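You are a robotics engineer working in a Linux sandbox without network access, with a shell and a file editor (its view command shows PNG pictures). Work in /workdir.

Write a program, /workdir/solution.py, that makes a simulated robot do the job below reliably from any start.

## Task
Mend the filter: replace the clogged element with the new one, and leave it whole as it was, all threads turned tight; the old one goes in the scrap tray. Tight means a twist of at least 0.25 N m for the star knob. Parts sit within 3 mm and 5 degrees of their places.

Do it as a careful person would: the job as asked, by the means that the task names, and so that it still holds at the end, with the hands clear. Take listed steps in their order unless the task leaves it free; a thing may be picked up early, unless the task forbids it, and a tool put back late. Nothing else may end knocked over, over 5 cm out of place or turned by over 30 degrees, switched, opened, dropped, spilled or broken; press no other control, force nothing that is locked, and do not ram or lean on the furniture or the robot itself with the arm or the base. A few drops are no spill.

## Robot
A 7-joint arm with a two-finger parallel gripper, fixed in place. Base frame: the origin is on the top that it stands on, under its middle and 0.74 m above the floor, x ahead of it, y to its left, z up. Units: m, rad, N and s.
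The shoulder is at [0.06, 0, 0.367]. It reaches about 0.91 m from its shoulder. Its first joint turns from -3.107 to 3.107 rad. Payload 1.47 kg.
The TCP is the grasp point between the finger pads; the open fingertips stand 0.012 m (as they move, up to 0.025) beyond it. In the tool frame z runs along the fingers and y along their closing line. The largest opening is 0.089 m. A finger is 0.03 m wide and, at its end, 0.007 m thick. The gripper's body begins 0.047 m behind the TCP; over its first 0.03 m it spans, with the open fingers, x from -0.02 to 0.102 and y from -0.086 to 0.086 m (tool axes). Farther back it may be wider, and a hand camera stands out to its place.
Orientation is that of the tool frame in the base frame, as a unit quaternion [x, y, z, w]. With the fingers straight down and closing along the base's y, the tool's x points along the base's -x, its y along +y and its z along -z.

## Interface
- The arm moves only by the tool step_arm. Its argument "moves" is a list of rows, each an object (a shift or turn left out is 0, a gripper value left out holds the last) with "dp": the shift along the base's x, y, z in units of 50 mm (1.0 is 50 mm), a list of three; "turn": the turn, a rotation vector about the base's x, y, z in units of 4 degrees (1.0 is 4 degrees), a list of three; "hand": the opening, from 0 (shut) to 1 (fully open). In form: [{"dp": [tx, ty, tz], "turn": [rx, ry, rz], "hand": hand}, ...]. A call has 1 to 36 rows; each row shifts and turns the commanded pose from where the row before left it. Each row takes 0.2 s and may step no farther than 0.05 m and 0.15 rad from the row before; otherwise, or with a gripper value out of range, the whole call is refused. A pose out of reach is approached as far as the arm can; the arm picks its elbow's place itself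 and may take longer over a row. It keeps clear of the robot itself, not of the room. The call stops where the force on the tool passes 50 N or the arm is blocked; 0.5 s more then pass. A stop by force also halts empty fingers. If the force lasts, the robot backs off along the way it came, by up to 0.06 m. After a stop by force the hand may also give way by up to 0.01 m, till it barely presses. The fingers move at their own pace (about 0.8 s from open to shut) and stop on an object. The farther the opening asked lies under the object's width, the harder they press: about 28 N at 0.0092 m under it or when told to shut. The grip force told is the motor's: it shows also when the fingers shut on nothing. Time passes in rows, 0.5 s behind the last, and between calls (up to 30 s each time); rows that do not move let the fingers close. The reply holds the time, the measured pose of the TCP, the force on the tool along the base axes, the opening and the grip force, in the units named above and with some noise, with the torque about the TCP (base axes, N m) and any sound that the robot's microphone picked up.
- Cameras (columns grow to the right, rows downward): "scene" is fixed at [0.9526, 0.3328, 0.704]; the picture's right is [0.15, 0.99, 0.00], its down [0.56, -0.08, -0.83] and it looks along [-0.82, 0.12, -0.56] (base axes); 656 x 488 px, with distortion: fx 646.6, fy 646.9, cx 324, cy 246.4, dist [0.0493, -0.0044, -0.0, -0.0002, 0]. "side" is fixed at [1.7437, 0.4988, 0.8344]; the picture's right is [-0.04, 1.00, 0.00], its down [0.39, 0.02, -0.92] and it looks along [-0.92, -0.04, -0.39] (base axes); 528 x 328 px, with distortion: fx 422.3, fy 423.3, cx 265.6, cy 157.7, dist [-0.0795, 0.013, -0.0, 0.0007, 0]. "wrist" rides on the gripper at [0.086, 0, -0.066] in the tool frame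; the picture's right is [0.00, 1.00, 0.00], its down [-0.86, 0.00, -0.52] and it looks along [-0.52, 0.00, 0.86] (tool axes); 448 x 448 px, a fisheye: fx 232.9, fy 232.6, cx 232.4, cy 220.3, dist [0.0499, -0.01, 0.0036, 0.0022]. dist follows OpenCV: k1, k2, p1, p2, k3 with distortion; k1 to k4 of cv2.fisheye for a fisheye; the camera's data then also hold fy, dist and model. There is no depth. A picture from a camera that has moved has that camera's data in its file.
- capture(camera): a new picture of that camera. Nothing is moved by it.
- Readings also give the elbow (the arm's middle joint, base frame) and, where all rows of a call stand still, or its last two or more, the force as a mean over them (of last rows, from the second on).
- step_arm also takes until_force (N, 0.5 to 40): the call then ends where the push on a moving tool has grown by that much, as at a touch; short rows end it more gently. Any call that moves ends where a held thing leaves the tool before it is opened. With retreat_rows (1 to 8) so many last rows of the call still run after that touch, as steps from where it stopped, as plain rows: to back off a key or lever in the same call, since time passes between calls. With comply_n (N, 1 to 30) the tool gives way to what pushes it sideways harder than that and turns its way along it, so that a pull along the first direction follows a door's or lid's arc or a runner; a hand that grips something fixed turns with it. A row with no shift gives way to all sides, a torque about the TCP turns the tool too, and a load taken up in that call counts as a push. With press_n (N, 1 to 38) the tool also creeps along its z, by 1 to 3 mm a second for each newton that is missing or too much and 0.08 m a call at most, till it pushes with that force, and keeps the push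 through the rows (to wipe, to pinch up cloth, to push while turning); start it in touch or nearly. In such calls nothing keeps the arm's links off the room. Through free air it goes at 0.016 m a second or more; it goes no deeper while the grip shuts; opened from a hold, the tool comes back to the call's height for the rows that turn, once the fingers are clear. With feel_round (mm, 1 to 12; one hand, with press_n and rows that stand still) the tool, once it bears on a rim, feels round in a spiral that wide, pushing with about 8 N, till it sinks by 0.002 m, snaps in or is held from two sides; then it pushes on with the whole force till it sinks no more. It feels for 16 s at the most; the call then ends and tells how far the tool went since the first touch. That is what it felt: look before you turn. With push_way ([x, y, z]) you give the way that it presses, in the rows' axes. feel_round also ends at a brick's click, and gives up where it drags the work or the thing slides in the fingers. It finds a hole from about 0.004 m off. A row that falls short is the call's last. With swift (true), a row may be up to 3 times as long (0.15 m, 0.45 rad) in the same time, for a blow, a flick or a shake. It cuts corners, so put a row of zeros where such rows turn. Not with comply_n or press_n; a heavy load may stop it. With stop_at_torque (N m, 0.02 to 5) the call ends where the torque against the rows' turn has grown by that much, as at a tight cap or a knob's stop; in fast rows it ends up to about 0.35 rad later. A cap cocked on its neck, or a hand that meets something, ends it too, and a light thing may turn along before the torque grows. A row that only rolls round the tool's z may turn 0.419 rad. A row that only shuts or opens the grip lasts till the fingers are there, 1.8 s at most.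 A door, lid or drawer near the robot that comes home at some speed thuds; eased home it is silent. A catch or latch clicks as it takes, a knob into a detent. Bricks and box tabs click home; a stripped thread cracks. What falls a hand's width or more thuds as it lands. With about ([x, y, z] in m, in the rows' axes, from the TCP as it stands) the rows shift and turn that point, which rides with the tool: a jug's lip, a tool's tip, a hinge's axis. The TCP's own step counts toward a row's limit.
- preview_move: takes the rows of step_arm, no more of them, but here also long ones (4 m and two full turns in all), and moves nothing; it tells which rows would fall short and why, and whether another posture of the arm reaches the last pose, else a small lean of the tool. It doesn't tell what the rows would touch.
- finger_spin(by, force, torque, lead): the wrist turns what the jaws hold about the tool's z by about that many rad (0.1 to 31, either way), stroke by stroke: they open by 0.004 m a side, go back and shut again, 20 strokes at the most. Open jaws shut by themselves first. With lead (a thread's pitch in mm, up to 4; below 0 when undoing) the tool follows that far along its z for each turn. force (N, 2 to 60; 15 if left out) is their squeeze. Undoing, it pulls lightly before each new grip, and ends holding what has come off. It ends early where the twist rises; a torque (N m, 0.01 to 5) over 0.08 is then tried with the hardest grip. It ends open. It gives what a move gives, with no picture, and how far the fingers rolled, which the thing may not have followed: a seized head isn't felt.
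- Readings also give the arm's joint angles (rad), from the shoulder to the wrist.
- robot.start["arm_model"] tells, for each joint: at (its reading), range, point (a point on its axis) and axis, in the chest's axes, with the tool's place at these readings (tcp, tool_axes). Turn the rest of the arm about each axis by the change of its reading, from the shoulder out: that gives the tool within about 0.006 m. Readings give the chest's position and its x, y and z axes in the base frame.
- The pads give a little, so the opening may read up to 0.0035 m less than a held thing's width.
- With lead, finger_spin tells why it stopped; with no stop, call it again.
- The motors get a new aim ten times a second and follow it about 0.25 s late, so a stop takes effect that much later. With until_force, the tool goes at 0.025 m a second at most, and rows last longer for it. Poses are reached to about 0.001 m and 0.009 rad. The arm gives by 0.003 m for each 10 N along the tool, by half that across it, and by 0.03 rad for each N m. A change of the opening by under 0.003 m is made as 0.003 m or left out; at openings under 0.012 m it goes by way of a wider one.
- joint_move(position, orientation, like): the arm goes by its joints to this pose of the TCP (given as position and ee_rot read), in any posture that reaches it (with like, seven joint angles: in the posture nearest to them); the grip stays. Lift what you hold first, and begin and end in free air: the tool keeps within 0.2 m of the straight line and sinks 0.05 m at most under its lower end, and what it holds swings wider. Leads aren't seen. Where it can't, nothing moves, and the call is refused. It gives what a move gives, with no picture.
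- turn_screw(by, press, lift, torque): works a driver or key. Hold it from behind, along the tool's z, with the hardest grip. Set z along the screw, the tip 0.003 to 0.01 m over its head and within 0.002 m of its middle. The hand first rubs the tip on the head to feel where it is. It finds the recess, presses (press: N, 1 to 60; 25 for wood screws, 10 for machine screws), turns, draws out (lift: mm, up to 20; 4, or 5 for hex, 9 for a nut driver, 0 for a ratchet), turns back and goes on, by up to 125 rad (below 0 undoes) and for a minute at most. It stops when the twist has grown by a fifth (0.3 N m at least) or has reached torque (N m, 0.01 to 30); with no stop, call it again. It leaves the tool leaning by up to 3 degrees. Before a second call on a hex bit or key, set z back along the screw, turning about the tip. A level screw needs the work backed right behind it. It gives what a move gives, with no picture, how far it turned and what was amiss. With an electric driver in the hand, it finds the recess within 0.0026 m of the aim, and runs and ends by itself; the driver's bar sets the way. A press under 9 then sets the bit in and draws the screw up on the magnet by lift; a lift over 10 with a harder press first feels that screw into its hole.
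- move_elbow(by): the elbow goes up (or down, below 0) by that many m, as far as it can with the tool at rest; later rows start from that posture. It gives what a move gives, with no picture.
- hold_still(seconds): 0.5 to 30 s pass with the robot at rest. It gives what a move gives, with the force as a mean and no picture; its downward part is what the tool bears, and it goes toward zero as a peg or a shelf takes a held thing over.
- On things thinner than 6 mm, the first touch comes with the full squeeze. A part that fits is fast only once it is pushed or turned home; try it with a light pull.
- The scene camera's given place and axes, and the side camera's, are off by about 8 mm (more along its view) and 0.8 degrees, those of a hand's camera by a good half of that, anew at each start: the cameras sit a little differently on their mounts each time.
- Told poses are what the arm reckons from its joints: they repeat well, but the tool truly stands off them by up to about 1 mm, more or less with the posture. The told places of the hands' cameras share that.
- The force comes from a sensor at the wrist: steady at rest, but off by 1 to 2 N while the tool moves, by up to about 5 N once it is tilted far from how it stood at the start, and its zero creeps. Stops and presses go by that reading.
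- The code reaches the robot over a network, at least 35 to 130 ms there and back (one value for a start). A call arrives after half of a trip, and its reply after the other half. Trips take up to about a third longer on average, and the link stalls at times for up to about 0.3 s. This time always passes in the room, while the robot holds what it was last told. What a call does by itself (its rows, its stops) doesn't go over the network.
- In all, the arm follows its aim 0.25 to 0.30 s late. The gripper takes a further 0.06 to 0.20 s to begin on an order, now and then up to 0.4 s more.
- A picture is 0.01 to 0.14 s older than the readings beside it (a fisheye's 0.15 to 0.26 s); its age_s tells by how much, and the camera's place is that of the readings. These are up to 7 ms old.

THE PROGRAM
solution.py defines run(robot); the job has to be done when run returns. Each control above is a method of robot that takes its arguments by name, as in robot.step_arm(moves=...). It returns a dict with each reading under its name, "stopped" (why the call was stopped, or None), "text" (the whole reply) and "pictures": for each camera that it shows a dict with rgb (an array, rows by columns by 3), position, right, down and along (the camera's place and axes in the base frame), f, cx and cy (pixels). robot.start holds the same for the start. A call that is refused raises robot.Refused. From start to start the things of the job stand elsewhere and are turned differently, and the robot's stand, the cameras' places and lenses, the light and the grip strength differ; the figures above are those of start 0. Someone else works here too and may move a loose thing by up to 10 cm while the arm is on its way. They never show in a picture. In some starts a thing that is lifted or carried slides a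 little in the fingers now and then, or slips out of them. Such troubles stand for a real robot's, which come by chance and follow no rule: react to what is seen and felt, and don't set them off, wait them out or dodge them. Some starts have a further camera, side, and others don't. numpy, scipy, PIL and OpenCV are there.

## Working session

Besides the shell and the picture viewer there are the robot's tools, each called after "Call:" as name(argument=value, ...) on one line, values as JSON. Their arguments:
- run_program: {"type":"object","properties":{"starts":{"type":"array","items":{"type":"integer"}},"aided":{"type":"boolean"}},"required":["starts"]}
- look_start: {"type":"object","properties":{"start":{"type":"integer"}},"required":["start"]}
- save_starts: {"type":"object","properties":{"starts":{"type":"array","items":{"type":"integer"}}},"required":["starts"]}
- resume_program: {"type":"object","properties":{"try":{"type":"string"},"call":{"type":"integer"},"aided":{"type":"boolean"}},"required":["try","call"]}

Start 0 reads:
time: 0.0
position: [0.4247, 0.2374, 0.3662]
ee_rot: [0.0, 1.0, 0.0, 0.0]
contact_force: [0.0, 0.0, 0.0]
torque: [0.0, 0.0, 0.0]
finger_gap: 0.0888
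grasp_force: 0.2
joint angles: [0.681, -0.14, -0.098, 2.079, -0.014, 1.201, -2.552]
elbow: [0.072, 0.003, 0.6641]
chest position: [-0.0, 0.0, 0.3672]
chest axes: [[1.0, 0.0002, 0.0], [-0.0002, 1.0, 0.0], [0.0, 0.0, 1.0]]
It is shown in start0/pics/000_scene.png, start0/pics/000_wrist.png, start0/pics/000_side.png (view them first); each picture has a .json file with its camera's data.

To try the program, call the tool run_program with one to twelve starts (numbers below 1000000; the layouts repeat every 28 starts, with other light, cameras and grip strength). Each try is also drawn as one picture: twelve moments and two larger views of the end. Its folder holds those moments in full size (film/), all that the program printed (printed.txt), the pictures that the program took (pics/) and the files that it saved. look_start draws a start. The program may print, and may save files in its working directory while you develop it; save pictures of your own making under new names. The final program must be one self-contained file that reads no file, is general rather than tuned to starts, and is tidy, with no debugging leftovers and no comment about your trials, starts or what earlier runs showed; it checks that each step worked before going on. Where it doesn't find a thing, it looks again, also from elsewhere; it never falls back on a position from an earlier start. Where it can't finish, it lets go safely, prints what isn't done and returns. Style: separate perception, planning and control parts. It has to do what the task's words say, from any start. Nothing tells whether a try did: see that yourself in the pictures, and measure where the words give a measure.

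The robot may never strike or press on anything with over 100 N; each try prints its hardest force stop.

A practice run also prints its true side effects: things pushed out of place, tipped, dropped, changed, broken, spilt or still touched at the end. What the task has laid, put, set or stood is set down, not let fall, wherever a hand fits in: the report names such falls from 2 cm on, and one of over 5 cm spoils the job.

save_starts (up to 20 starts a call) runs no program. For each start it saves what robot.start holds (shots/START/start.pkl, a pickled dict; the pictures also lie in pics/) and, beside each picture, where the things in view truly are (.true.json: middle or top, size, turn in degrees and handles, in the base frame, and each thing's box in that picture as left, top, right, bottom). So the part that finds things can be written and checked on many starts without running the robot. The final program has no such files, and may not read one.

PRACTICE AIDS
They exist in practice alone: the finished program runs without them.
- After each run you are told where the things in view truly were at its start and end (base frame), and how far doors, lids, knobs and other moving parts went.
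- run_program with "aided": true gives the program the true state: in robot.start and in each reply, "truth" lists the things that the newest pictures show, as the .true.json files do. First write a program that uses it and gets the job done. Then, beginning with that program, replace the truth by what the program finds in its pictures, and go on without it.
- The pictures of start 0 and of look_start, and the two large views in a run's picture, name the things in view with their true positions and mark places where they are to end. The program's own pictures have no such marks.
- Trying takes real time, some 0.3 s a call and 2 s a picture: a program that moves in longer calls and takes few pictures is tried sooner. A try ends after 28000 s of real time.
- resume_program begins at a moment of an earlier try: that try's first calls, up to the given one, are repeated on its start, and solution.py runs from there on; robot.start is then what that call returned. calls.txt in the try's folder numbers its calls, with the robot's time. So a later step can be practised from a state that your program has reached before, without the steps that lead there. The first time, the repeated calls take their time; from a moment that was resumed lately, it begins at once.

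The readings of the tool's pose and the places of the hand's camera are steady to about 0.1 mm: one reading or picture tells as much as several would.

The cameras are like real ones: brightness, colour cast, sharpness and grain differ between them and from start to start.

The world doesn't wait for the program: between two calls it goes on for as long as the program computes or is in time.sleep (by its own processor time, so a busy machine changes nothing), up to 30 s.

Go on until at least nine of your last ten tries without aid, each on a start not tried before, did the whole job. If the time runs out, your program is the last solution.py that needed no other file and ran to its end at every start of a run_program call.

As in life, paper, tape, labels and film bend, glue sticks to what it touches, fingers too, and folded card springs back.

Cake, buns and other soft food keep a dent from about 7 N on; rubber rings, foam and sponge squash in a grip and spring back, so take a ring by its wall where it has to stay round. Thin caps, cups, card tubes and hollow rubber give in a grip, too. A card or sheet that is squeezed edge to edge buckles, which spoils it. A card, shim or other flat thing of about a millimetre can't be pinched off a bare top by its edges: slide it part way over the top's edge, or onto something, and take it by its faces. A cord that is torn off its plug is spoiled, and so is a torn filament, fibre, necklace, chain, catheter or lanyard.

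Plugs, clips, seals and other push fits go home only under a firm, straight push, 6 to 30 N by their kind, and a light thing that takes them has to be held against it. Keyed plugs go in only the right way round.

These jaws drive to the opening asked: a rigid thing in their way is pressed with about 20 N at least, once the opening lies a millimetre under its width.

```bash
cd /workdir; ls -laR . | head -50; cat start0/pics/*.json; nproc; python3 -c "import cv2, scipy, numpy; print(cv2.__version__, scipy.__version__, numpy.__version__)"
```

```text
.:
total 16
drwxr-xr-x  4 agent agent 4096 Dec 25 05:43 .
drwxr-xr-x 22 root  root  4096 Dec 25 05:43 ..
drwxr-xr-x  2 agent agent 4096 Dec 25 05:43 pics
drwxr-xr-x  3 agent agent 4096 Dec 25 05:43 start0

./pics:
total 8
drwxr-xr-x 2 agent agent 4096 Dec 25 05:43 .
drwxr-xr-x 4 agent agent 4096 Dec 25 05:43 ..

./start0:
total 12
drwxr-xr-x 3 agent agent 4096 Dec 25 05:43 .
drwxr-xr-x 4 agent agent 4096 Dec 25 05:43 ..
drwxr-xr-x 2 agent agent 4096 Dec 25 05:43 pics

./start0/pics:
total 1008
drwxr-xr-x 2 agent agent   4096 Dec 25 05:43 .
drwxr-xr-x 3 agent agent   4096 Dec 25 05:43 ..
-rw-r--r-- 1 agent agent    273 Jan  1  1970 000_scene.json
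-rw-r--r-- 1 agent agent 505305 Jan  1  1970 000_scene.png
-rw-r--r-- 1 agent agent    273 Jan  1  1970 000_side.json
-rw-r--r-- 1 agent agent 222893 Jan  1  1970 000_side.png
-rw-r--r-- 1 agent agent    268 Jan  1  1970 000_wrist.json
-rw-r--r-- 1 agent agent 275446 Jan  1  1970 000_wrist.png
{"position": [0.9526, 0.3328, 0.704], "right": [0.1492, 0.9888, 0.0], "down": [0.5576, -0.0841, -0.8258], "along": [-0.8166, 0.1232, -0.5639], "f": 646.6, "cx": 324.0, "cy": 246.4, "fy": 646.9, "dist": [0.0493, -0.0044, -0.0, -0.0002, 0], "model": "radial", "age_s": 0.114}{"position": [1.7437, 0.4988, 0.8344], "right": [-0.0413, 0.9991, 0.0], "down": [0.3851, 0.0159, -0.9227], "along": [-0.9219, -0.0381, -0.3855], "f": 422.3, "cx": 265.6, "cy": 157.7, "fy": 423.3, "dist": [-0.0795, 0.013, -0.0, 0.0007, 0], "model": "radial", "age_s": 0.082}{"position": [0.338, 0.2367, 0.4323], "right": [0.0009, 1.0, 0.0007], "down": [0.8556, -0.0011, 0.5176], "along": [0.5176, 0.0002, -0.8556], "f": 232.9, "cx": 232.4, "cy": 220.3, "fy": 232.6, "dist": [0.0499, -0.01, 0.0036, 0.0022], "model": "fisheye", "age_s": 0.218}2
4.12.0 1.16.1 2.3.5
```

View /workdir/start0/pics/000_scene.png

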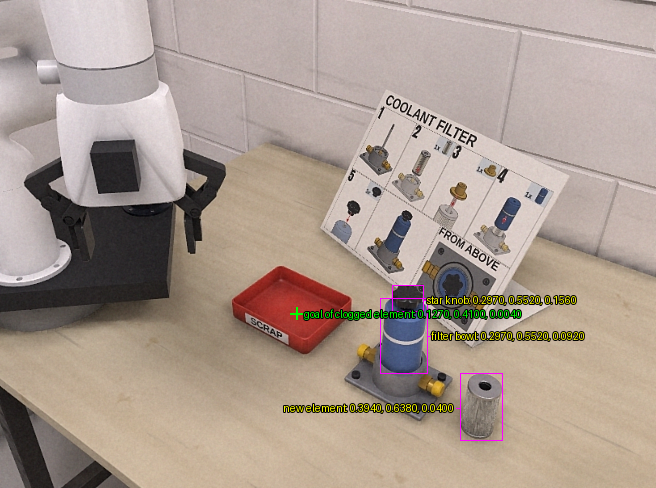

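View /workdir/start0/pics/000_wrist.png

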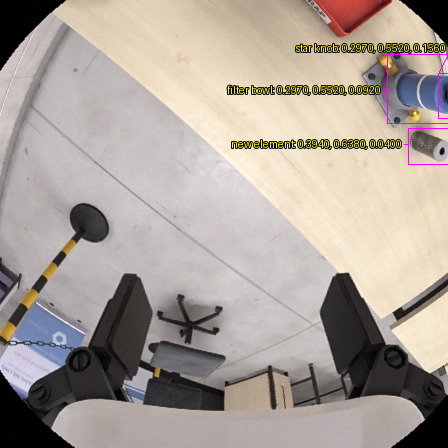

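View /workdir/start0/pics/000_side.png

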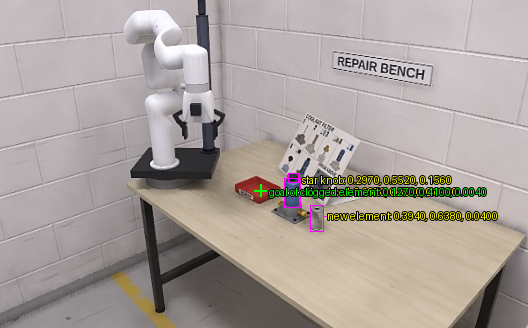

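Call:
save_starts(starts=[0,1,2,3,4,5,6,7,8,9,10,11,12,13])

```text
shots/0: start.pkl, pics/000_scene.true.json, pics/000_wrist.true.json, pics/000_side.true.json
shots/1: start.pkl, pics/000_scene.true.json, pics/000_wrist.true.json, pics/000_side.true.json
shots/2: start.pkl, pics/000_scene.true.json, pics/000_wrist.true.json, pics/000_side.true.json
shots/3: start.pkl, pics/000_scene.true.json, pics/000_wrist.true.json, pics/000_side.true.json
shots/4: start.pkl, pics/000_scene.true.json, pics/000_wrist.true.json, pics/000_side.true.json
shots/5: start.pkl, pics/000_scene.true.json, pics/000_wrist.true.json, pics/000_side.true.json
shots/6: start.pkl, pics/000_scene.true.json, pics/000_wrist.true.json, pics/000_side.true.json
shots/7: start.pkl, pics/000_scene.true.json, pics/000_wrist.true.json, pics/000_side.true.json
shots/8: start.pkl, pics/000_scene.true.json, pics/000_wrist.true.json, pics/000_side.true.json
shots/9: start.pkl, pics/000_scene.true.json, pics/000_wrist.true.json, pics/000_side.true.json
shots/10: start.pkl, pics/000_scene.true.json, pics/000_wrist.true.json, pics/000_side.true.json
shots/11: start.pkl, pics/000_scene.true.json, pics/000_wrist.true.json, pics/000_side.true.json
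shots/12: start.pkl, pics/000_scene.true.json, pics/000_wrist.true.json, pics/000_side.true.json
shots/13: start.pkl, pics/000_scene.true.json, pics/000_wrist.true.json, pics/000_side.true.json
```

```bash
cd /workdir; python3 -c "
from PIL import Image
im=Image.open('start0/pics/000_scene.png'); im.crop((310,80,590,360)).resize((1120,1120),Image.LANCZOS).save('card.png')"
```

```text
(no output)
```

View /workdir/card.png

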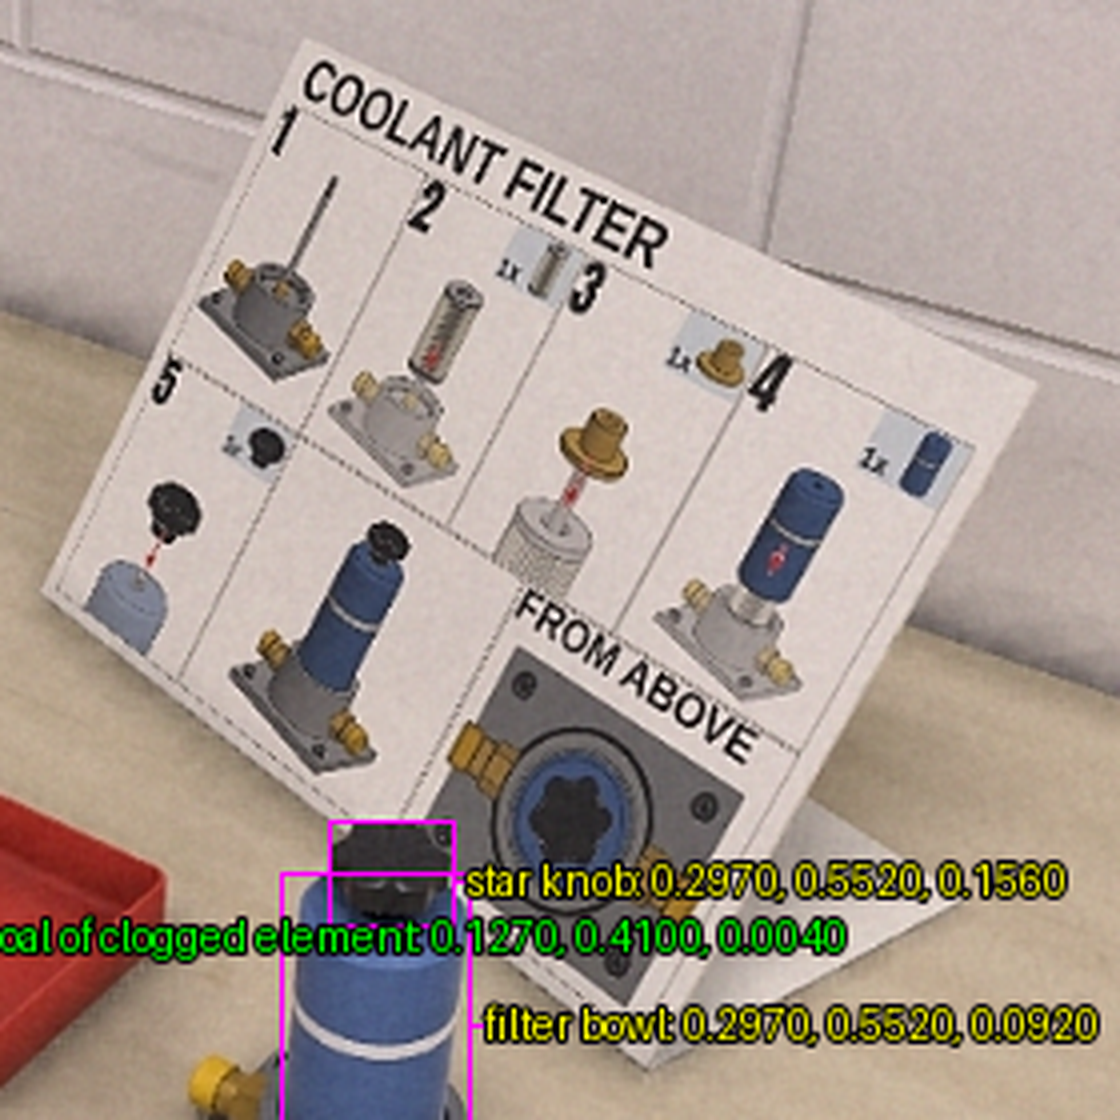

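Call:
save_starts(starts=[14,15,16,17,18,19,20,21,22,23,24,25,26,27])

```text
shots/14: start.pkl, pics/000_scene.true.json, pics/000_wrist.true.json, pics/000_side.true.json
shots/15: start.pkl, pics/000_scene.true.json, pics/000_wrist.true.json, pics/000_side.true.json
shots/16: start.pkl, pics/000_scene.true.json, pics/000_wrist.true.json, pics/000_side.true.json
shots/17: start.pkl, pics/000_scene.true.json, pics/000_wrist.true.json, pics/000_side.true.json
shots/18: start.pkl, pics/000_scene.true.json, pics/000_wrist.true.json, pics/000_side.true.json
shots/19: start.pkl, pics/000_scene.true.json, pics/000_wrist.true.json, pics/000_side.true.json
shots/20: start.pkl, pics/000_scene.true.json, pics/000_wrist.true.json, pics/000_side.true.json
shots/21: start.pkl, pics/000_scene.true.json, pics/000_wrist.true.json, pics/000_side.true.json
shots/22: start.pkl, pics/000_scene.true.json, pics/000_wrist.true.json, pics/000_side.true.json
shots/23: start.pkl, pics/000_scene.true.json, pics/000_wrist.true.json, pics/000_side.true.json
shots/24: start.pkl, pics/000_scene.true.json, pics/000_wrist.true.json, pics/000_side.true.json
shots/25: start.pkl, pics/000_scene.true.json, pics/000_wrist.true.json, pics/000_side.true.json
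shots/26: start.pkl, pics/000_scene.true.json, pics/000_wrist.true.json, pics/000_side.true.json
shots/27: start.pkl, pics/000_scene.true.json, pics/000_wrist.true.json, pics/000_side.true.json
```

```bash
cd /workdir; ls shots/0 shots/0/pics; cat shots/0/pics/*.true.json; python3 -c "
import pickle
s=pickle.load(open('shots/0/start.pkl','rb'))
for k,v in s.items():
    if k=='pictures':
        for c,p in v.items(): print(c,{a:(b.shape if hasattr(b,'shape') and a=='rgb' else b) for a,b in p.items()})
    else: print(k,v)
"
```

```text
shots/0:
pics
start.pkl

shots/0/pics:
000_scene.json
000_scene.png
000_scene.true.json
000_side.json
000_side.png
000_side.true.json
000_wrist.json
000_wrist.png
000_wrist.true.json
{"time_s": 0.0, "things": [{"name": "new element", "centre": [0.394, 0.638, 0.04], "size": [0.044, 0.044, 0.08], "yaw": 67.0, "tilt": 0, "foot_top_z": [0.0, 0.08], "box": [460, 373, 502, 440]}, {"name": "filter bowl", "centre": [0.297, 0.552, 0.092], "size": [0.058, 0.058, 0.104], "yaw": 45.0, "tilt": 0, "foot_top_z": [0.04, 0.144], "box": [380, 298, 427, 373]}, {"name": "star knob", "centre": [0.297, 0.552, 0.156], "size": [0.04, 0.04, 0.024], "yaw": 45.0, "tilt": 0, "foot_top_z": [0.144, 0.169], "box": [392, 285, 423, 311]}, {"name": "scrap tray", "top": [0.127, 0.41, 0.004], "size": [0.154, 0.124], "yaw": 45.0}]}{"time_s": 0.0, "things": [{"name": "new element", "centre": [0.394, 0.638, 0.04], "size": [0.044, 0.044, 0.08], "yaw": 67.0, "tilt": 0, "foot_top_z": [0.0, 0.08], "box": [310, 205, 323, 231]}, {"name": "filter bowl", "centre": [0.297, 0.552, 0.092], "size": [0.058, 0.058, 0.104], "yaw": 45.0, "tilt": 0, "foot_top_z": [0.04, 0.144], "box": [284, 178, 300, 207]}, {"name": "star knob", "centre": [0.297, 0.552, 0.156], "size": [0.04, 0.04, 0.024], "yaw":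 45.0, "tilt": 0, "foot_top_z": [0.144, 0.169], "box": [288, 173, 298, 182]}, {"name": "scrap tray", "top": [0.127, 0.41, 0.004], "size": [0.154, 0.124], "yaw": 45.0}]}{"time_s": 0.0, "things": [{"name": "new element", "centre": [0.394, 0.638, 0.04], "size": [0.044, 0.044, 0.08], "yaw": 67.0, "tilt": 0, "foot_top_z": [0.0, 0.08], "box": [408, 128, 452, 164]}, {"name": "filter bowl", "centre": [0.297, 0.552, 0.092], "size": [0.058, 0.058, 0.104], "yaw": 45.0, "tilt": 0, "foot_top_z": [0.04, 0.144], "box": [387, 54, 467, 123]}, {"name": "star knob", "centre": [0.297, 0.552, 0.156], "size": [0.04, 0.04, 0.024], "yaw": 45.0, "tilt": 0, "foot_top_z": [0.144, 0.169], "box": [438, 73, 475, 118]}, {"name": "scrap tray", "top": [0.127, 0.41, 0.004], "size": [0.154, 0.124], "yaw": 45.0}]}stopped None
text time: 0.0
position: [0.4247, 0.2374, 0.3662]
ee_rot: [0.0, 1.0, 0.0, 0.0]
contact_force: [0.0, 0.0, 0.0]
torque: [0.0, 0.0, 0.0]
finger_gap: 0.0888
grasp_force: 0.2
joint angles: [0.681, -0.14, -0.098, 2.079, -0.014, 1.201, -2.552]
elbow: [0.072, 0.003, 0.6641]
chest position: [-0.0, 0.0, 0.3672]
chest axes: [[1.0, 0.0002, 0.0], [-0.0002, 1.0, 0.0], [0.0, 0.0, 1.0]]
time 0.0
position [0.4247, 0.2374, 0.3662]
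ee_rot [0.0, 1.0, 0.0, 0.0]
contact_force [0.0, 0.0, 0.0]
torque [0.0, 0.0, 0.0]
finger_gap 0.0888
grasp_force 0.2
joint angles [0.681, -0.14, -0.098, 2.079, -0.014, 1.201, -2.552]
elbow [0.072, 0.003, 0.6641]
chest position [-0.0, 0.0, 0.3672]
chest axes [[1.0, 0.0002, 0.0], [-0.0002, 1.0, 0.0], [0.0, 0.0, 1.0]]
scene {'position': array([0.9526, 0.3328, 0.704 ]), 'right': array([0.1492, 0.9888, 0.    ]), 'down': array([ 0.5576, -0.0841, -0.8258]), 'along': array([-0.8166,  0.1232, -0.5639]), 'f': 646.6, 'cx': 324.0, 'cy': 246.4, 'fy': 646.9, 'dist': array([ 0.0493, -0.0044, -0.    , -0.0002,  0.    ]), 'model': 'radial', 'age_s': 0.114, 'rgb': (488, 656, 3)}
wrist {'position': array([0.338 , 0.2367, 0.4323]), 'right': array([9.e-04, 1.e+00, 7.e-04]), 'down': array([ 0.8556, -0.0011,  0.5176]), 'along': array([ 5.176e-01,  2.000e-04, -8.556e-01]), 'f': 232.9, 'cx': 232.4, 'cy': 220.3, 'fy': 232.6, 'dist': array([ 0.0499, -0.01  ,  0.0036,  0.0022]), 'model': 'fisheye', 'age_s': 0.218, 'rgb': (448, 448, 3)}
side {'position': array([1.7437, 0.4988, 0.8344]), 'right': array([-0.0413,  0.9991,  0.    ]), 'down': array([ 0.3851,  0.0159, -0.9227]), 'along': array([-0.9219, -0.0381, -0.3855]), 'f': 422.3, 'cx': 265.6, 'cy': 157.7, 'fy': 423.3, 'dist': array([-0.0795,  0.013 , -0.    ,  0.0007,  0.    ]), 'model': 'radial', 'age_s': 0.082, 'rgb': (328, 528, 3)}
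arm_model {'at': [0.68085, -0.13928, -0.09809, 2.07886, -0.01466, 1.20079, -2.55167], 'range': [[-3.05433, 3.05433], [-2.02458, 2.05949], [-3.05433, 3.05433], [-0.05236, 3.15905], [-3.05433, 3.05433], [-1.65806, 3.10669], [-3.05433, 3.05433]], 'point': [[0.06, 0.0, 0.0], [0.06, 0.0, 0.0], [0.0284, -0.0256, 0.2902], [0.0718, 0.003, 0.2975], [0.3613, 0.195, 0.246], [0.3613, 0.195, 0.246], [0.4245, 0.2373, 0.1491]], 'axis': [[0.0, 0.0, 1.0], [-0.6295, 0.777, 0.0], [-0.1079, -0.0874, 0.9903], [-0.5511, 0.8343, 0.0136], [0.7754, 0.5181, -0.3611], [-0.5556, 0.8315, 0.0], [0.0005, 0.0003, -1.0]], 'slides': [False, False, False, False, False, False, False], 'tcp': [0.4246, 0.2373, -0.0007], 'tool_axes': [[-1.0, 0.0009, -0.0005], [0.0009, 1.0, 0.0003], [0.0005, 0.0003, -1.0]]}
```

```bash
cd /workdir; cat > survey.py <<'E'
import pickle, json, glob, numpy as np
from PIL import Image, ImageDraw
ims=[]
for i in range(28):
    s=pickle.load(open(f'shots/{i}/start.pkl','rb'))
    T={}
    for f in glob.glob(f'shots/{i}/pics/*.true.json'):
        for t in json.load(open(f))['things']: T[t['name']]=t
    print(i, s['position'], np.round(s['ee_rot'],2), list(s['pictures']), s['pictures']['scene']['position'], s['pictures']['scene']['rgb'].shape)
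    for n,t in T.items(): print('    ',n,t.get('centre',t.get('top')),t['size'],t['yaw'],t.get('foot_top_z'))
    im=Image.fromarray(s['pictures']['scene']['rgb']).resize((492,366)); ImageDraw.Draw(im).text((5,5),str(i),fill=(255,0,0)); ims.append(im)
for k in range(0,28,12):
    W=Image.new('RGB',(492*4,366*3))
    for j,im in enumerate(ims[k:k+12]): W.paste(im,(492*(j%4),366*(j//4)))
    W.save(f'sheet{k}.png')
E
python3 survey.py
```

```text
0 [0.4247, 0.2374, 0.3662] [0. 1. 0. 0.] ['scene', 'wrist', 'side'] [0.9526 0.3328 0.704 ] (488, 656, 3)
     new element [0.394, 0.638, 0.04] [0.044, 0.044, 0.08] 67.0 [0.0, 0.08]
     filter bowl [0.297, 0.552, 0.092] [0.058, 0.058, 0.104] 45.0 [0.04, 0.144]
     star knob [0.297, 0.552, 0.156] [0.04, 0.04, 0.024] 45.0 [0.144, 0.169]
     scrap tray [0.127, 0.41, 0.004] [0.154, 0.124] 45.0 None
1 [-0.1831, -0.4647, 0.4164] [0. 1. 0. 0.] ['scene', 'wrist', 'side'] [-0.4733 -0.968   1.1852] (488, 656, 3)
     new element [0.178, -0.686, 0.04] [0.044, 0.044, 0.08] -46.0 [0.0, 0.08]
     filter bowl [0.23, -0.55, 0.092] [0.058, 0.058, 0.104] -90.0 [0.04, 0.144]
     star knob [0.23, -0.55, 0.156] [0.04, 0.04, 0.024] -90.0 [0.144, 0.169]
     scrap tray [0.25, -0.33, 0.004] [0.154, 0.124] -90.0 None
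2 [0.0122, -0.4525, 0.3474] [-0.  1.  0. -0.] ['scene', 'wrist', 'side'] [-0.0013 -1.0761  0.7349] (488, 656, 3)
     new element [0.311, -0.602, 0.04] [0.044, 0.044, 0.08] 130.0 [0.0, 0.08]
     filter bowl [0.18, -0.6, 0.092] [0.058, 0.058, 0.104] -90.0 [0.04, 0.144]
     star knob [0.18, -0.6, 0.156] [0.04, 0.04, 0.024] -90.0 [0.144, 0.169]
     scrap tray [0.2, -0.38, 0.018] [0.16, 0.13, 0.035] -90.0 [0.0, 0.035]
3 [0.3916, 0.363, 0.3985] [0. 1. 0. 0.] ['scene', 'wrist', 'side'] [ 0.2706 -0.532   0.8492] (488, 656, 3)
     new element [0.642, -0.103, 0.04] [0.044, 0.044, 0.08] -79.0 [0.0, 0.08]
     filter bowl [0.6, 0.08, 0.092] [0.058, 0.058, 0.104] 0.0 [0.04, 0.144]
     star knob [0.6, 0.08, 0.156] [0.04, 0.04, 0.024] 0.0 [0.144, 0.169]
     scrap tray [0.38, 0.1, 0.004] [0.154, 0.124] 0.0 None
     coolant filter leaflet [0.468, 0.404, 0.133] [0.42, 0.193, 0.265] 21.0 [0.0, 0.265]
4 [0.167, -0.4721, 0.3695] [0. 1. 0. 0.] ['scene', 'wrist', 'side'] [-0.1927 -1.1452  0.6693] (488, 656, 3)
     new element [0.31, -0.637, 0.04] [0.044, 0.044, 0.08] -56.0 [0.0, 0.08]
     filter bowl [0.23, -0.6, 0.092] [0.058, 0.058, 0.104] -90.0 [0.04, 0.144]
     star knob [0.23, -0.6, 0.156] [0.04, 0.04, 0.024] -90.0 [0.144, 0.169]
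     scrap tray [0.25, -0.38, 0.018] [0.16, 0.13, 0.035] -90.0 [0.0, 0.035]
5 [0.3512, 0.0621, 0.4084] [-0.  1.  0.  0.] ['scene', 'wrist', 'side'] [ 0.4921 -0.6746  0.8754] (488, 656, 3)
     new element [0.591, -0.337, 0.04] [0.044, 0.044, 0.08] 165.0 [0.0, 0.08]
     filter bowl [0.445, -0.262, 0.092] [0.058, 0.058, 0.104] -45.0 [0.04, 0.144]
     star knob [0.445, -0.262, 0.156] [0.04, 0.04, 0.024] -45.0 [0.144, 0.169]
     scrap tray [0.304, -0.092, 0.018] [0.16, 0.13, 0.035] -45.0 [0.0, 0.035]
     coolant filter leaflet [0.607, 0.014, 0.133] [0.42, 0.193, 0.265] -41.0 [0.0, 0.265]
6 [0.0068, 0.3708, 0.3797] [0. 1. 0. 0.] ['scene', 'wrist', 'side'] [0.7529 0.6692 0.7579] (488, 656, 3)
     new element [0.192, 0.39, 0.04] [0.044, 0.044, 0.08] 25.0 [0.0, 0.08]
     filter bowl [0.226, 0.481, 0.092] [0.058, 0.058, 0.104] 45.0 [0.04, 0.144]
     star knob [0.226, 0.481, 0.156] [0.04, 0.04, 0.024] 45.0 [0.144, 0.169]
     scrap tray [0.057, 0.339, 0.018] [0.16, 0.13, 0.035] 45.0 [0.0, 0.035]
     coolant filter leaflet [0.003, 0.714, 0.133] [0.42, 0.193, 0.265] 39.0 [0.0, 0.265]
7 [0.3791, -0.0967, 0.4355] [ 0.  1.  0. -0.] ['scene', 'wrist', 'side'] [ 0.7133 -0.9838  0.6526] (488, 656, 3)
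     new element [0.738, -0.303, 0.04] [0.044, 0.044, 0.08] 78.0 [0.0, 0.08]
     filter bowl [0.552, -0.297, 0.092] [0.058, 0.058, 0.104] -45.0 [0.04, 0.144]
     star knob [0.552, -0.297, 0.156] [0.04, 0.04, 0.024] -45.0 [0.144, 0.169]
     scrap tray [0.41, -0.127, 0.018] [0.16, 0.13, 0.035] -45.0 [0.0, 0.035]
8 [0.2617, 0.4347, 0.3744] [0. 1. 0. 0.] ['scene', 'wrist', 'side'] [ 0.4016 -0.3095  0.7693] (488, 656, 3)
     new element [0.604, 0.392, 0.04] [0.044, 0.044, 0.08] 20.0 [0.0, 0.08]
     filter bowl [0.438, 0.41, 0.092] [0.058, 0.058, 0.104] 45.0 [0.04, 0.144]
     star knob [0.438, 0.41, 0.156] [0.04, 0.04, 0.024] 45.0 [0.144, 0.169]
     scrap tray [0.269, 0.269, 0.018] [0.16, 0.13, 0.035] 45.0 [0.0, 0.035]
     coolant filter leaflet [0.171, 0.511, 0.133] [0.42, 0.193, 0.265] 53.0 [0.0, 0.265]
9 [0.1982, -0.2986, 0.3964] [0. 1. 0. 0.] ['scene', 'wrist', 'side'] [-0.3808 -1.1881  1.0159] (488, 656, 3)
     new element [0.278, -0.73, 0.04] [0.044, 0.044, 0.08] -46.0 [0.0, 0.08]
     filter bowl [0.23, -0.6, 0.092] [0.058, 0.058, 0.104] -90.0 [0.04, 0.144]
     star knob [0.23, -0.6, 0.156] [0.04, 0.04, 0.024] -90.0 [0.144, 0.169]
     scrap tray [0.25, -0.38, 0.018] [0.16, 0.13, 0.035] -90.0 [0.0, 0.035]
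10 [0.0748, 0.4176, 0.3682] [0. 1. 0. 0.] ['scene', 'wrist', 'side'] [0.6509 0.5382 0.8883] (488, 656, 3)
     new element [0.266, 0.686, 0.04] [0.044, 0.044, 0.08] -111.0 [0.0, 0.08]
     filter bowl [0.191, 0.516, 0.092] [0.058, 0.058, 0.104] 45.0 [0.04, 0.144]
     star knob [0.191, 0.516, 0.156] [0.04, 0.04, 0.024] 45.0 [0.144, 0.169]
     scrap tray [0.021, 0.375, 0.018] [0.16, 0.13, 0.035] 45.0 [0.0, 0.035]
     coolant filter leaflet [0.066, 0.705, 0.133] [0.42, 0.193, 0.265] 45.0 [0.0, 0.265]
11 [0.3843, 0.1623, 0.3705] [0. 1. 0. 0.] ['scene', 'wrist', 'side'] [-0.1736  1.0415  0.6832] (488, 656, 3)
     new element [0.262, 0.316, 0.04] [0.044, 0.044, 0.08] 114.0 [0.0, 0.08]
     filter bowl [0.23, 0.45, 0.092] [0.058, 0.058, 0.104] -90.0 [0.04, 0.144]
     star knob [0.23, 0.45, 0.156] [0.04, 0.04, 0.024] -90.0 [0.144, 0.169]
     scrap tray [0.25, 0.67, 0.004] [0.154, 0.124] -90.0 None
12 [0.3834, 0.0789, 0.4388] [0. 1. 0. 0.] ['scene', 'wrist', 'side'] [ 0.6722 -0.6979  0.9222] (488, 656, 3)
     new element [0.71, -0.259, 0.04] [0.044, 0.044, 0.08] 87.0 [0.0, 0.08]
     filter bowl [0.587, -0.262, 0.092] [0.058, 0.058, 0.104] -45.0 [0.04, 0.144]
     star knob [0.587, -0.262, 0.156] [0.04, 0.04, 0.024] -45.0 [0.144, 0.169]
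     scrap tray [0.445, -0.092, 0.004] [0.154, 0.124] -45.0 None
13 [-0.2721, 0.4594, 0.3796] [ 0.  1.  0. -0.] ['scene', 'wrist', 'side'] [0.2903 1.2164 0.801 ] (488, 656, 3)
     new element [0.049, 0.653, 0.04] [0.044, 0.044, 0.08] -52.0 [0.0, 0.08]
     filter bowl [0.127, 0.509, 0.092] [0.058, 0.058, 0.104] -135.0 [0.04, 0.144]
     star knob [0.127, 0.509, 0.156] [0.04, 0.04, 0.024] -135.0 [0.144, 0.169]
     scrap tray [0.297, 0.65, 0.004] [0.154, 0.124] -135.0 None
14 [0.3565, 0.1761, 0.4036] [0. 1. 0. 0.] ['scene', 'wrist', 'side'] [0.4938 1.1304 0.7002] (488, 656, 3)
     new element [0.148, 0.671, 0.04] [0.044, 0.044, 0.08] -166.0 [0.0, 0.08]
     filter bowl [0.27, 0.55, 0.092] [0.058, 0.058, 0.104] 90.0 [0.04, 0.144]
     star knob [0.27, 0.55, 0.156] [0.04, 0.04, 0.024] 90.0 [0.144, 0.169]
     scrap tray [0.25, 0.33, 0.018] [0.16, 0.13, 0.035] 90.0 [0.0, 0.035]
15 [-0.0539, -0.425, 0.3429] [0. 1. 0. 0.] ['scene', 'wrist', 'side'] [ 0.0595 -1.0832  0.8815] (488, 656, 3)
     new element [0.119, -0.455, 0.04] [0.044, 0.044, 0.08] -152.0 [0.0, 0.08]
     filter bowl [0.23, -0.6, 0.092] [0.058, 0.058, 0.104] -90.0 [0.04, 0.144]
     star knob [0.23, -0.6, 0.156] [0.04, 0.04, 0.024] -90.0 [0.144, 0.169]
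     scrap tray [0.25, -0.38, 0.004] [0.154, 0.124] -90.0 None
16 [0.2516, -0.282, 0.4112] [0. 1. 0. 0.] ['scene', 'wrist', 'side'] [0.5005 0.1953 0.8828] (488, 656, 3)
     new element [0.308, -0.161, 0.04] [0.044, 0.044, 0.08] -175.0 [0.0, 0.08]
     filter bowl [0.509, -0.269, 0.092] [0.058, 0.058, 0.104] 135.0 [0.04, 0.144]
     star knob [0.509, -0.269, 0.156] [0.04, 0.04, 0.024] 135.0 [0.144, 0.169]
     scrap tray [0.651, -0.438, 0.004] [0.154, 0.124] 135.0 None
     coolant filter leaflet [0.319, -0.399, 0.133] [0.42, 0.193, 0.265] 137.0 [0.0, 0.265]
17 [0.3844, 0.0749, 0.4146] [ 0.  1. -0.  0.] ['scene', 'wrist', 'side'] [ 0.3782 -0.7402  0.8251] (488, 656, 3)
     new element [0.735, -0.314, 0.04] [0.044, 0.044, 0.08] 7.0 [0.0, 0.08]
     filter bowl [0.552, -0.297, 0.092] [0.058, 0.058, 0.104] -45.0 [0.04, 0.144]
     star knob [0.552, -0.297, 0.156] [0.04, 0.04, 0.024] -45.0 [0.144, 0.169]
     scrap tray [0.41, -0.127, 0.004] [0.154, 0.124] -45.0 None
18 [0.4154, 0.2043, 0.3723] [0. 1. 0. 0.] ['scene', 'wrist', 'side'] [ 0.567  -1.062   1.0078] (488, 656, 3)
     new element [0.637, -0.308, 0.04] [0.044, 0.044, 0.08] 93.0 [0.0, 0.08]
     filter bowl [0.516, -0.191, 0.092] [0.058, 0.058, 0.104] -45.0 [0.04, 0.144]
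     star knob [0.516, -0.191, 0.156] [0.04, 0.04, 0.024] -45.0 [0.144, 0.169]
     scrap tray [0.375, -0.021, 0.018] [0.16, 0.13, 0.035] -45.0 [0.0, 0.035]
19 [0.1603, -0.356, 0.3492] [-0.  1.  0. -0.] ['scene', 'wrist', 'side'] [-0.1211 -1.2144  1.1103] (488, 656, 3)
     new element [0.333, -0.686, 0.04] [0.044, 0.044, 0.08] -36.0 [0.0, 0.08]
     filter bowl [0.23, -0.6, 0.092] [0.058, 0.058, 0.104] -90.0 [0.04, 0.144]
     star knob [0.23, -0.6, 0.156] [0.04, 0.04, 0.024] -90.0 [0.144, 0.169]
     scrap tray [0.25, -0.38, 0.018] [0.16, 0.13, 0.035] -90.0 [0.0, 0.035]
20 [0.3008, -0.2463, 0.367] [0. 1. 0. 0.] ['scene', 'wrist', 'side'] [ 0.6376 -0.797   0.6892] (488, 656, 3)
     new element [0.59, -0.125, 0.04] [0.044, 0.044, 0.08] -141.0 [0.0, 0.08]
     filter bowl [0.481, -0.156, 0.092] [0.058, 0.058, 0.104] -45.0 [0.04, 0.144]
     star knob [0.481, -0.156, 0.156] [0.04, 0.04, 0.024] -45.0 [0.144, 0.169]
     scrap tray [0.339, 0.014, 0.018] [0.16, 0.13, 0.035] -45.0 [0.0, 0.035]
21 [0.1367, 0.3544, 0.3736] [ 0.  1. -0.  0.] ['scene', 'wrist', 'side'] [ 0.8251 -0.1161  0.8572] (488, 656, 3)
     new element [0.71, 0.211, 0.04] [0.044, 0.044, 0.08] 139.0 [0.0, 0.08]
     filter bowl [0.55, 0.23, 0.092] [0.058, 0.058, 0.104] 0.0 [0.04, 0.144]
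     star knob [0.55, 0.23, 0.156] [0.04, 0.04, 0.024] 0.0 [0.144, 0.169]
     scrap tray [0.33, 0.25, 0.018] [0.16, 0.13, 0.035] 0.0 [0.0, 0.035]
22 [0.3464, 0.1244, 0.4131] [0. 1. 0. 0.] ['scene', 'wrist', 'side'] [-0.176   1.1109  0.6716] (488, 656, 3)
     new element [0.327, 0.272, 0.04] [0.044, 0.044, 0.08] 56.0 [0.0, 0.08]
     filter bowl [0.23, 0.55, 0.092] [0.058, 0.058, 0.104] -90.0 [0.04, 0.144]
     star knob [0.23, 0.55, 0.156] [0.04, 0.04, 0.024] -90.0 [0.144, 0.169]
     scrap tray [0.25, 0.77, 0.004] [0.154, 0.124] -90.0 None
23 [-0.0807, 0.5151, 0.4068] [0. 1. 0. 0.] ['scene', 'wrist', 'side'] [0.8901 0.5167 0.7703] (488, 656, 3)
     new element [0.418, 0.616, 0.04] [0.044, 0.044, 0.08] -47.0 [0.0, 0.08]
     filter bowl [0.226, 0.552, 0.092] [0.058, 0.058, 0.104] 45.0 [0.04, 0.144]
     star knob [0.226, 0.552, 0.156] [0.04, 0.04, 0.024] 45.0 [0.144, 0.169]
     scrap tray [0.056, 0.41, 0.018] [0.16, 0.13, 0.035] 45.0 [0.0, 0.035]
     coolant filter leaflet [-0.048, 0.667, 0.133] [0.42, 0.193, 0.265] 29.0 [0.0, 0.265]
24 [0.3892, -0.0419, 0.4429] [0. 1. 0. 0.] ['scene', 'wrist', 'side'] [ 0.8427 -0.8193  0.7868] (488, 656, 3)
     new element [0.736, -0.413, 0.04] [0.044, 0.044, 0.08] -78.0 [0.0, 0.08]
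     filter bowl [0.552, -0.226, 0.092] [0.058, 0.058, 0.104] -45.0 [0.04, 0.144]
     star knob [0.552, -0.226, 0.156] [0.04, 0.04, 0.024] -45.0 [0.144, 0.169]
     scrap tray [0.41, -0.057, 0.018] [0.16, 0.13, 0.035] -45.0 [0.0, 0.035]
25 [0.3703, -0.2908, 0.358] [-0.  1.  0.  0.] ['scene', 'wrist', 'side'] [ 0.5273 -0.7176  0.8777] (488, 656, 3)
     new element [0.605, -0.34, 0.04] [0.044, 0.044, 0.08] 179.0 [0.0, 0.08]
     filter bowl [0.481, -0.226, 0.092] [0.058, 0.058, 0.104] -45.0 [0.04, 0.144]
     star knob [0.481, -0.226, 0.156] [0.04, 0.04, 0.024] -45.0 [0.144, 0.169]
     scrap tray [0.339, -0.057, 0.018] [0.16, 0.13, 0.035] -45.0 [0.0, 0.035]
26 [0.4503, -0.0181, 0.3975] [0. 1. 0. 0.] ['scene', 'wrist', 'side'] [1.3743 0.3833 0.9032] (488, 656, 3)
     new element [0.512, 0.325, 0.04] [0.044, 0.044, 0.08] 55.0 [0.0, 0.08]
     filter bowl [0.438, 0.41, 0.092] [0.058, 0.058, 0.104] 45.0 [0.04, 0.144]
     star knob [0.438, 0.41, 0.156] [0.04, 0.04, 0.024] 45.0 [0.144, 0.169]
     scrap tray [0.269, 0.269, 0.004] [0.154, 0.124] 45.0 None
27 [0.3701, 0.134, 0.4247] [0. 1. 0. 0.] ['scene', 'wrist', 'side'] [1.0093 0.7982 0.6367] (488, 656, 3)
     new element [0.491, 0.534, 0.04] [0.044, 0.044, 0.08] -86.0 [0.0, 0.08]
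     filter bowl [0.368, 0.481, 0.092] [0.058, 0.058, 0.104] 45.0 [0.04, 0.144]
     star knob [0.368, 0.481, 0.156] [0.04, 0.04, 0.024] 45.0 [0.144, 0.169]
     scrap tray [0.198, 0.339, 0.004] [0.154, 0.124] 45.0 None
```

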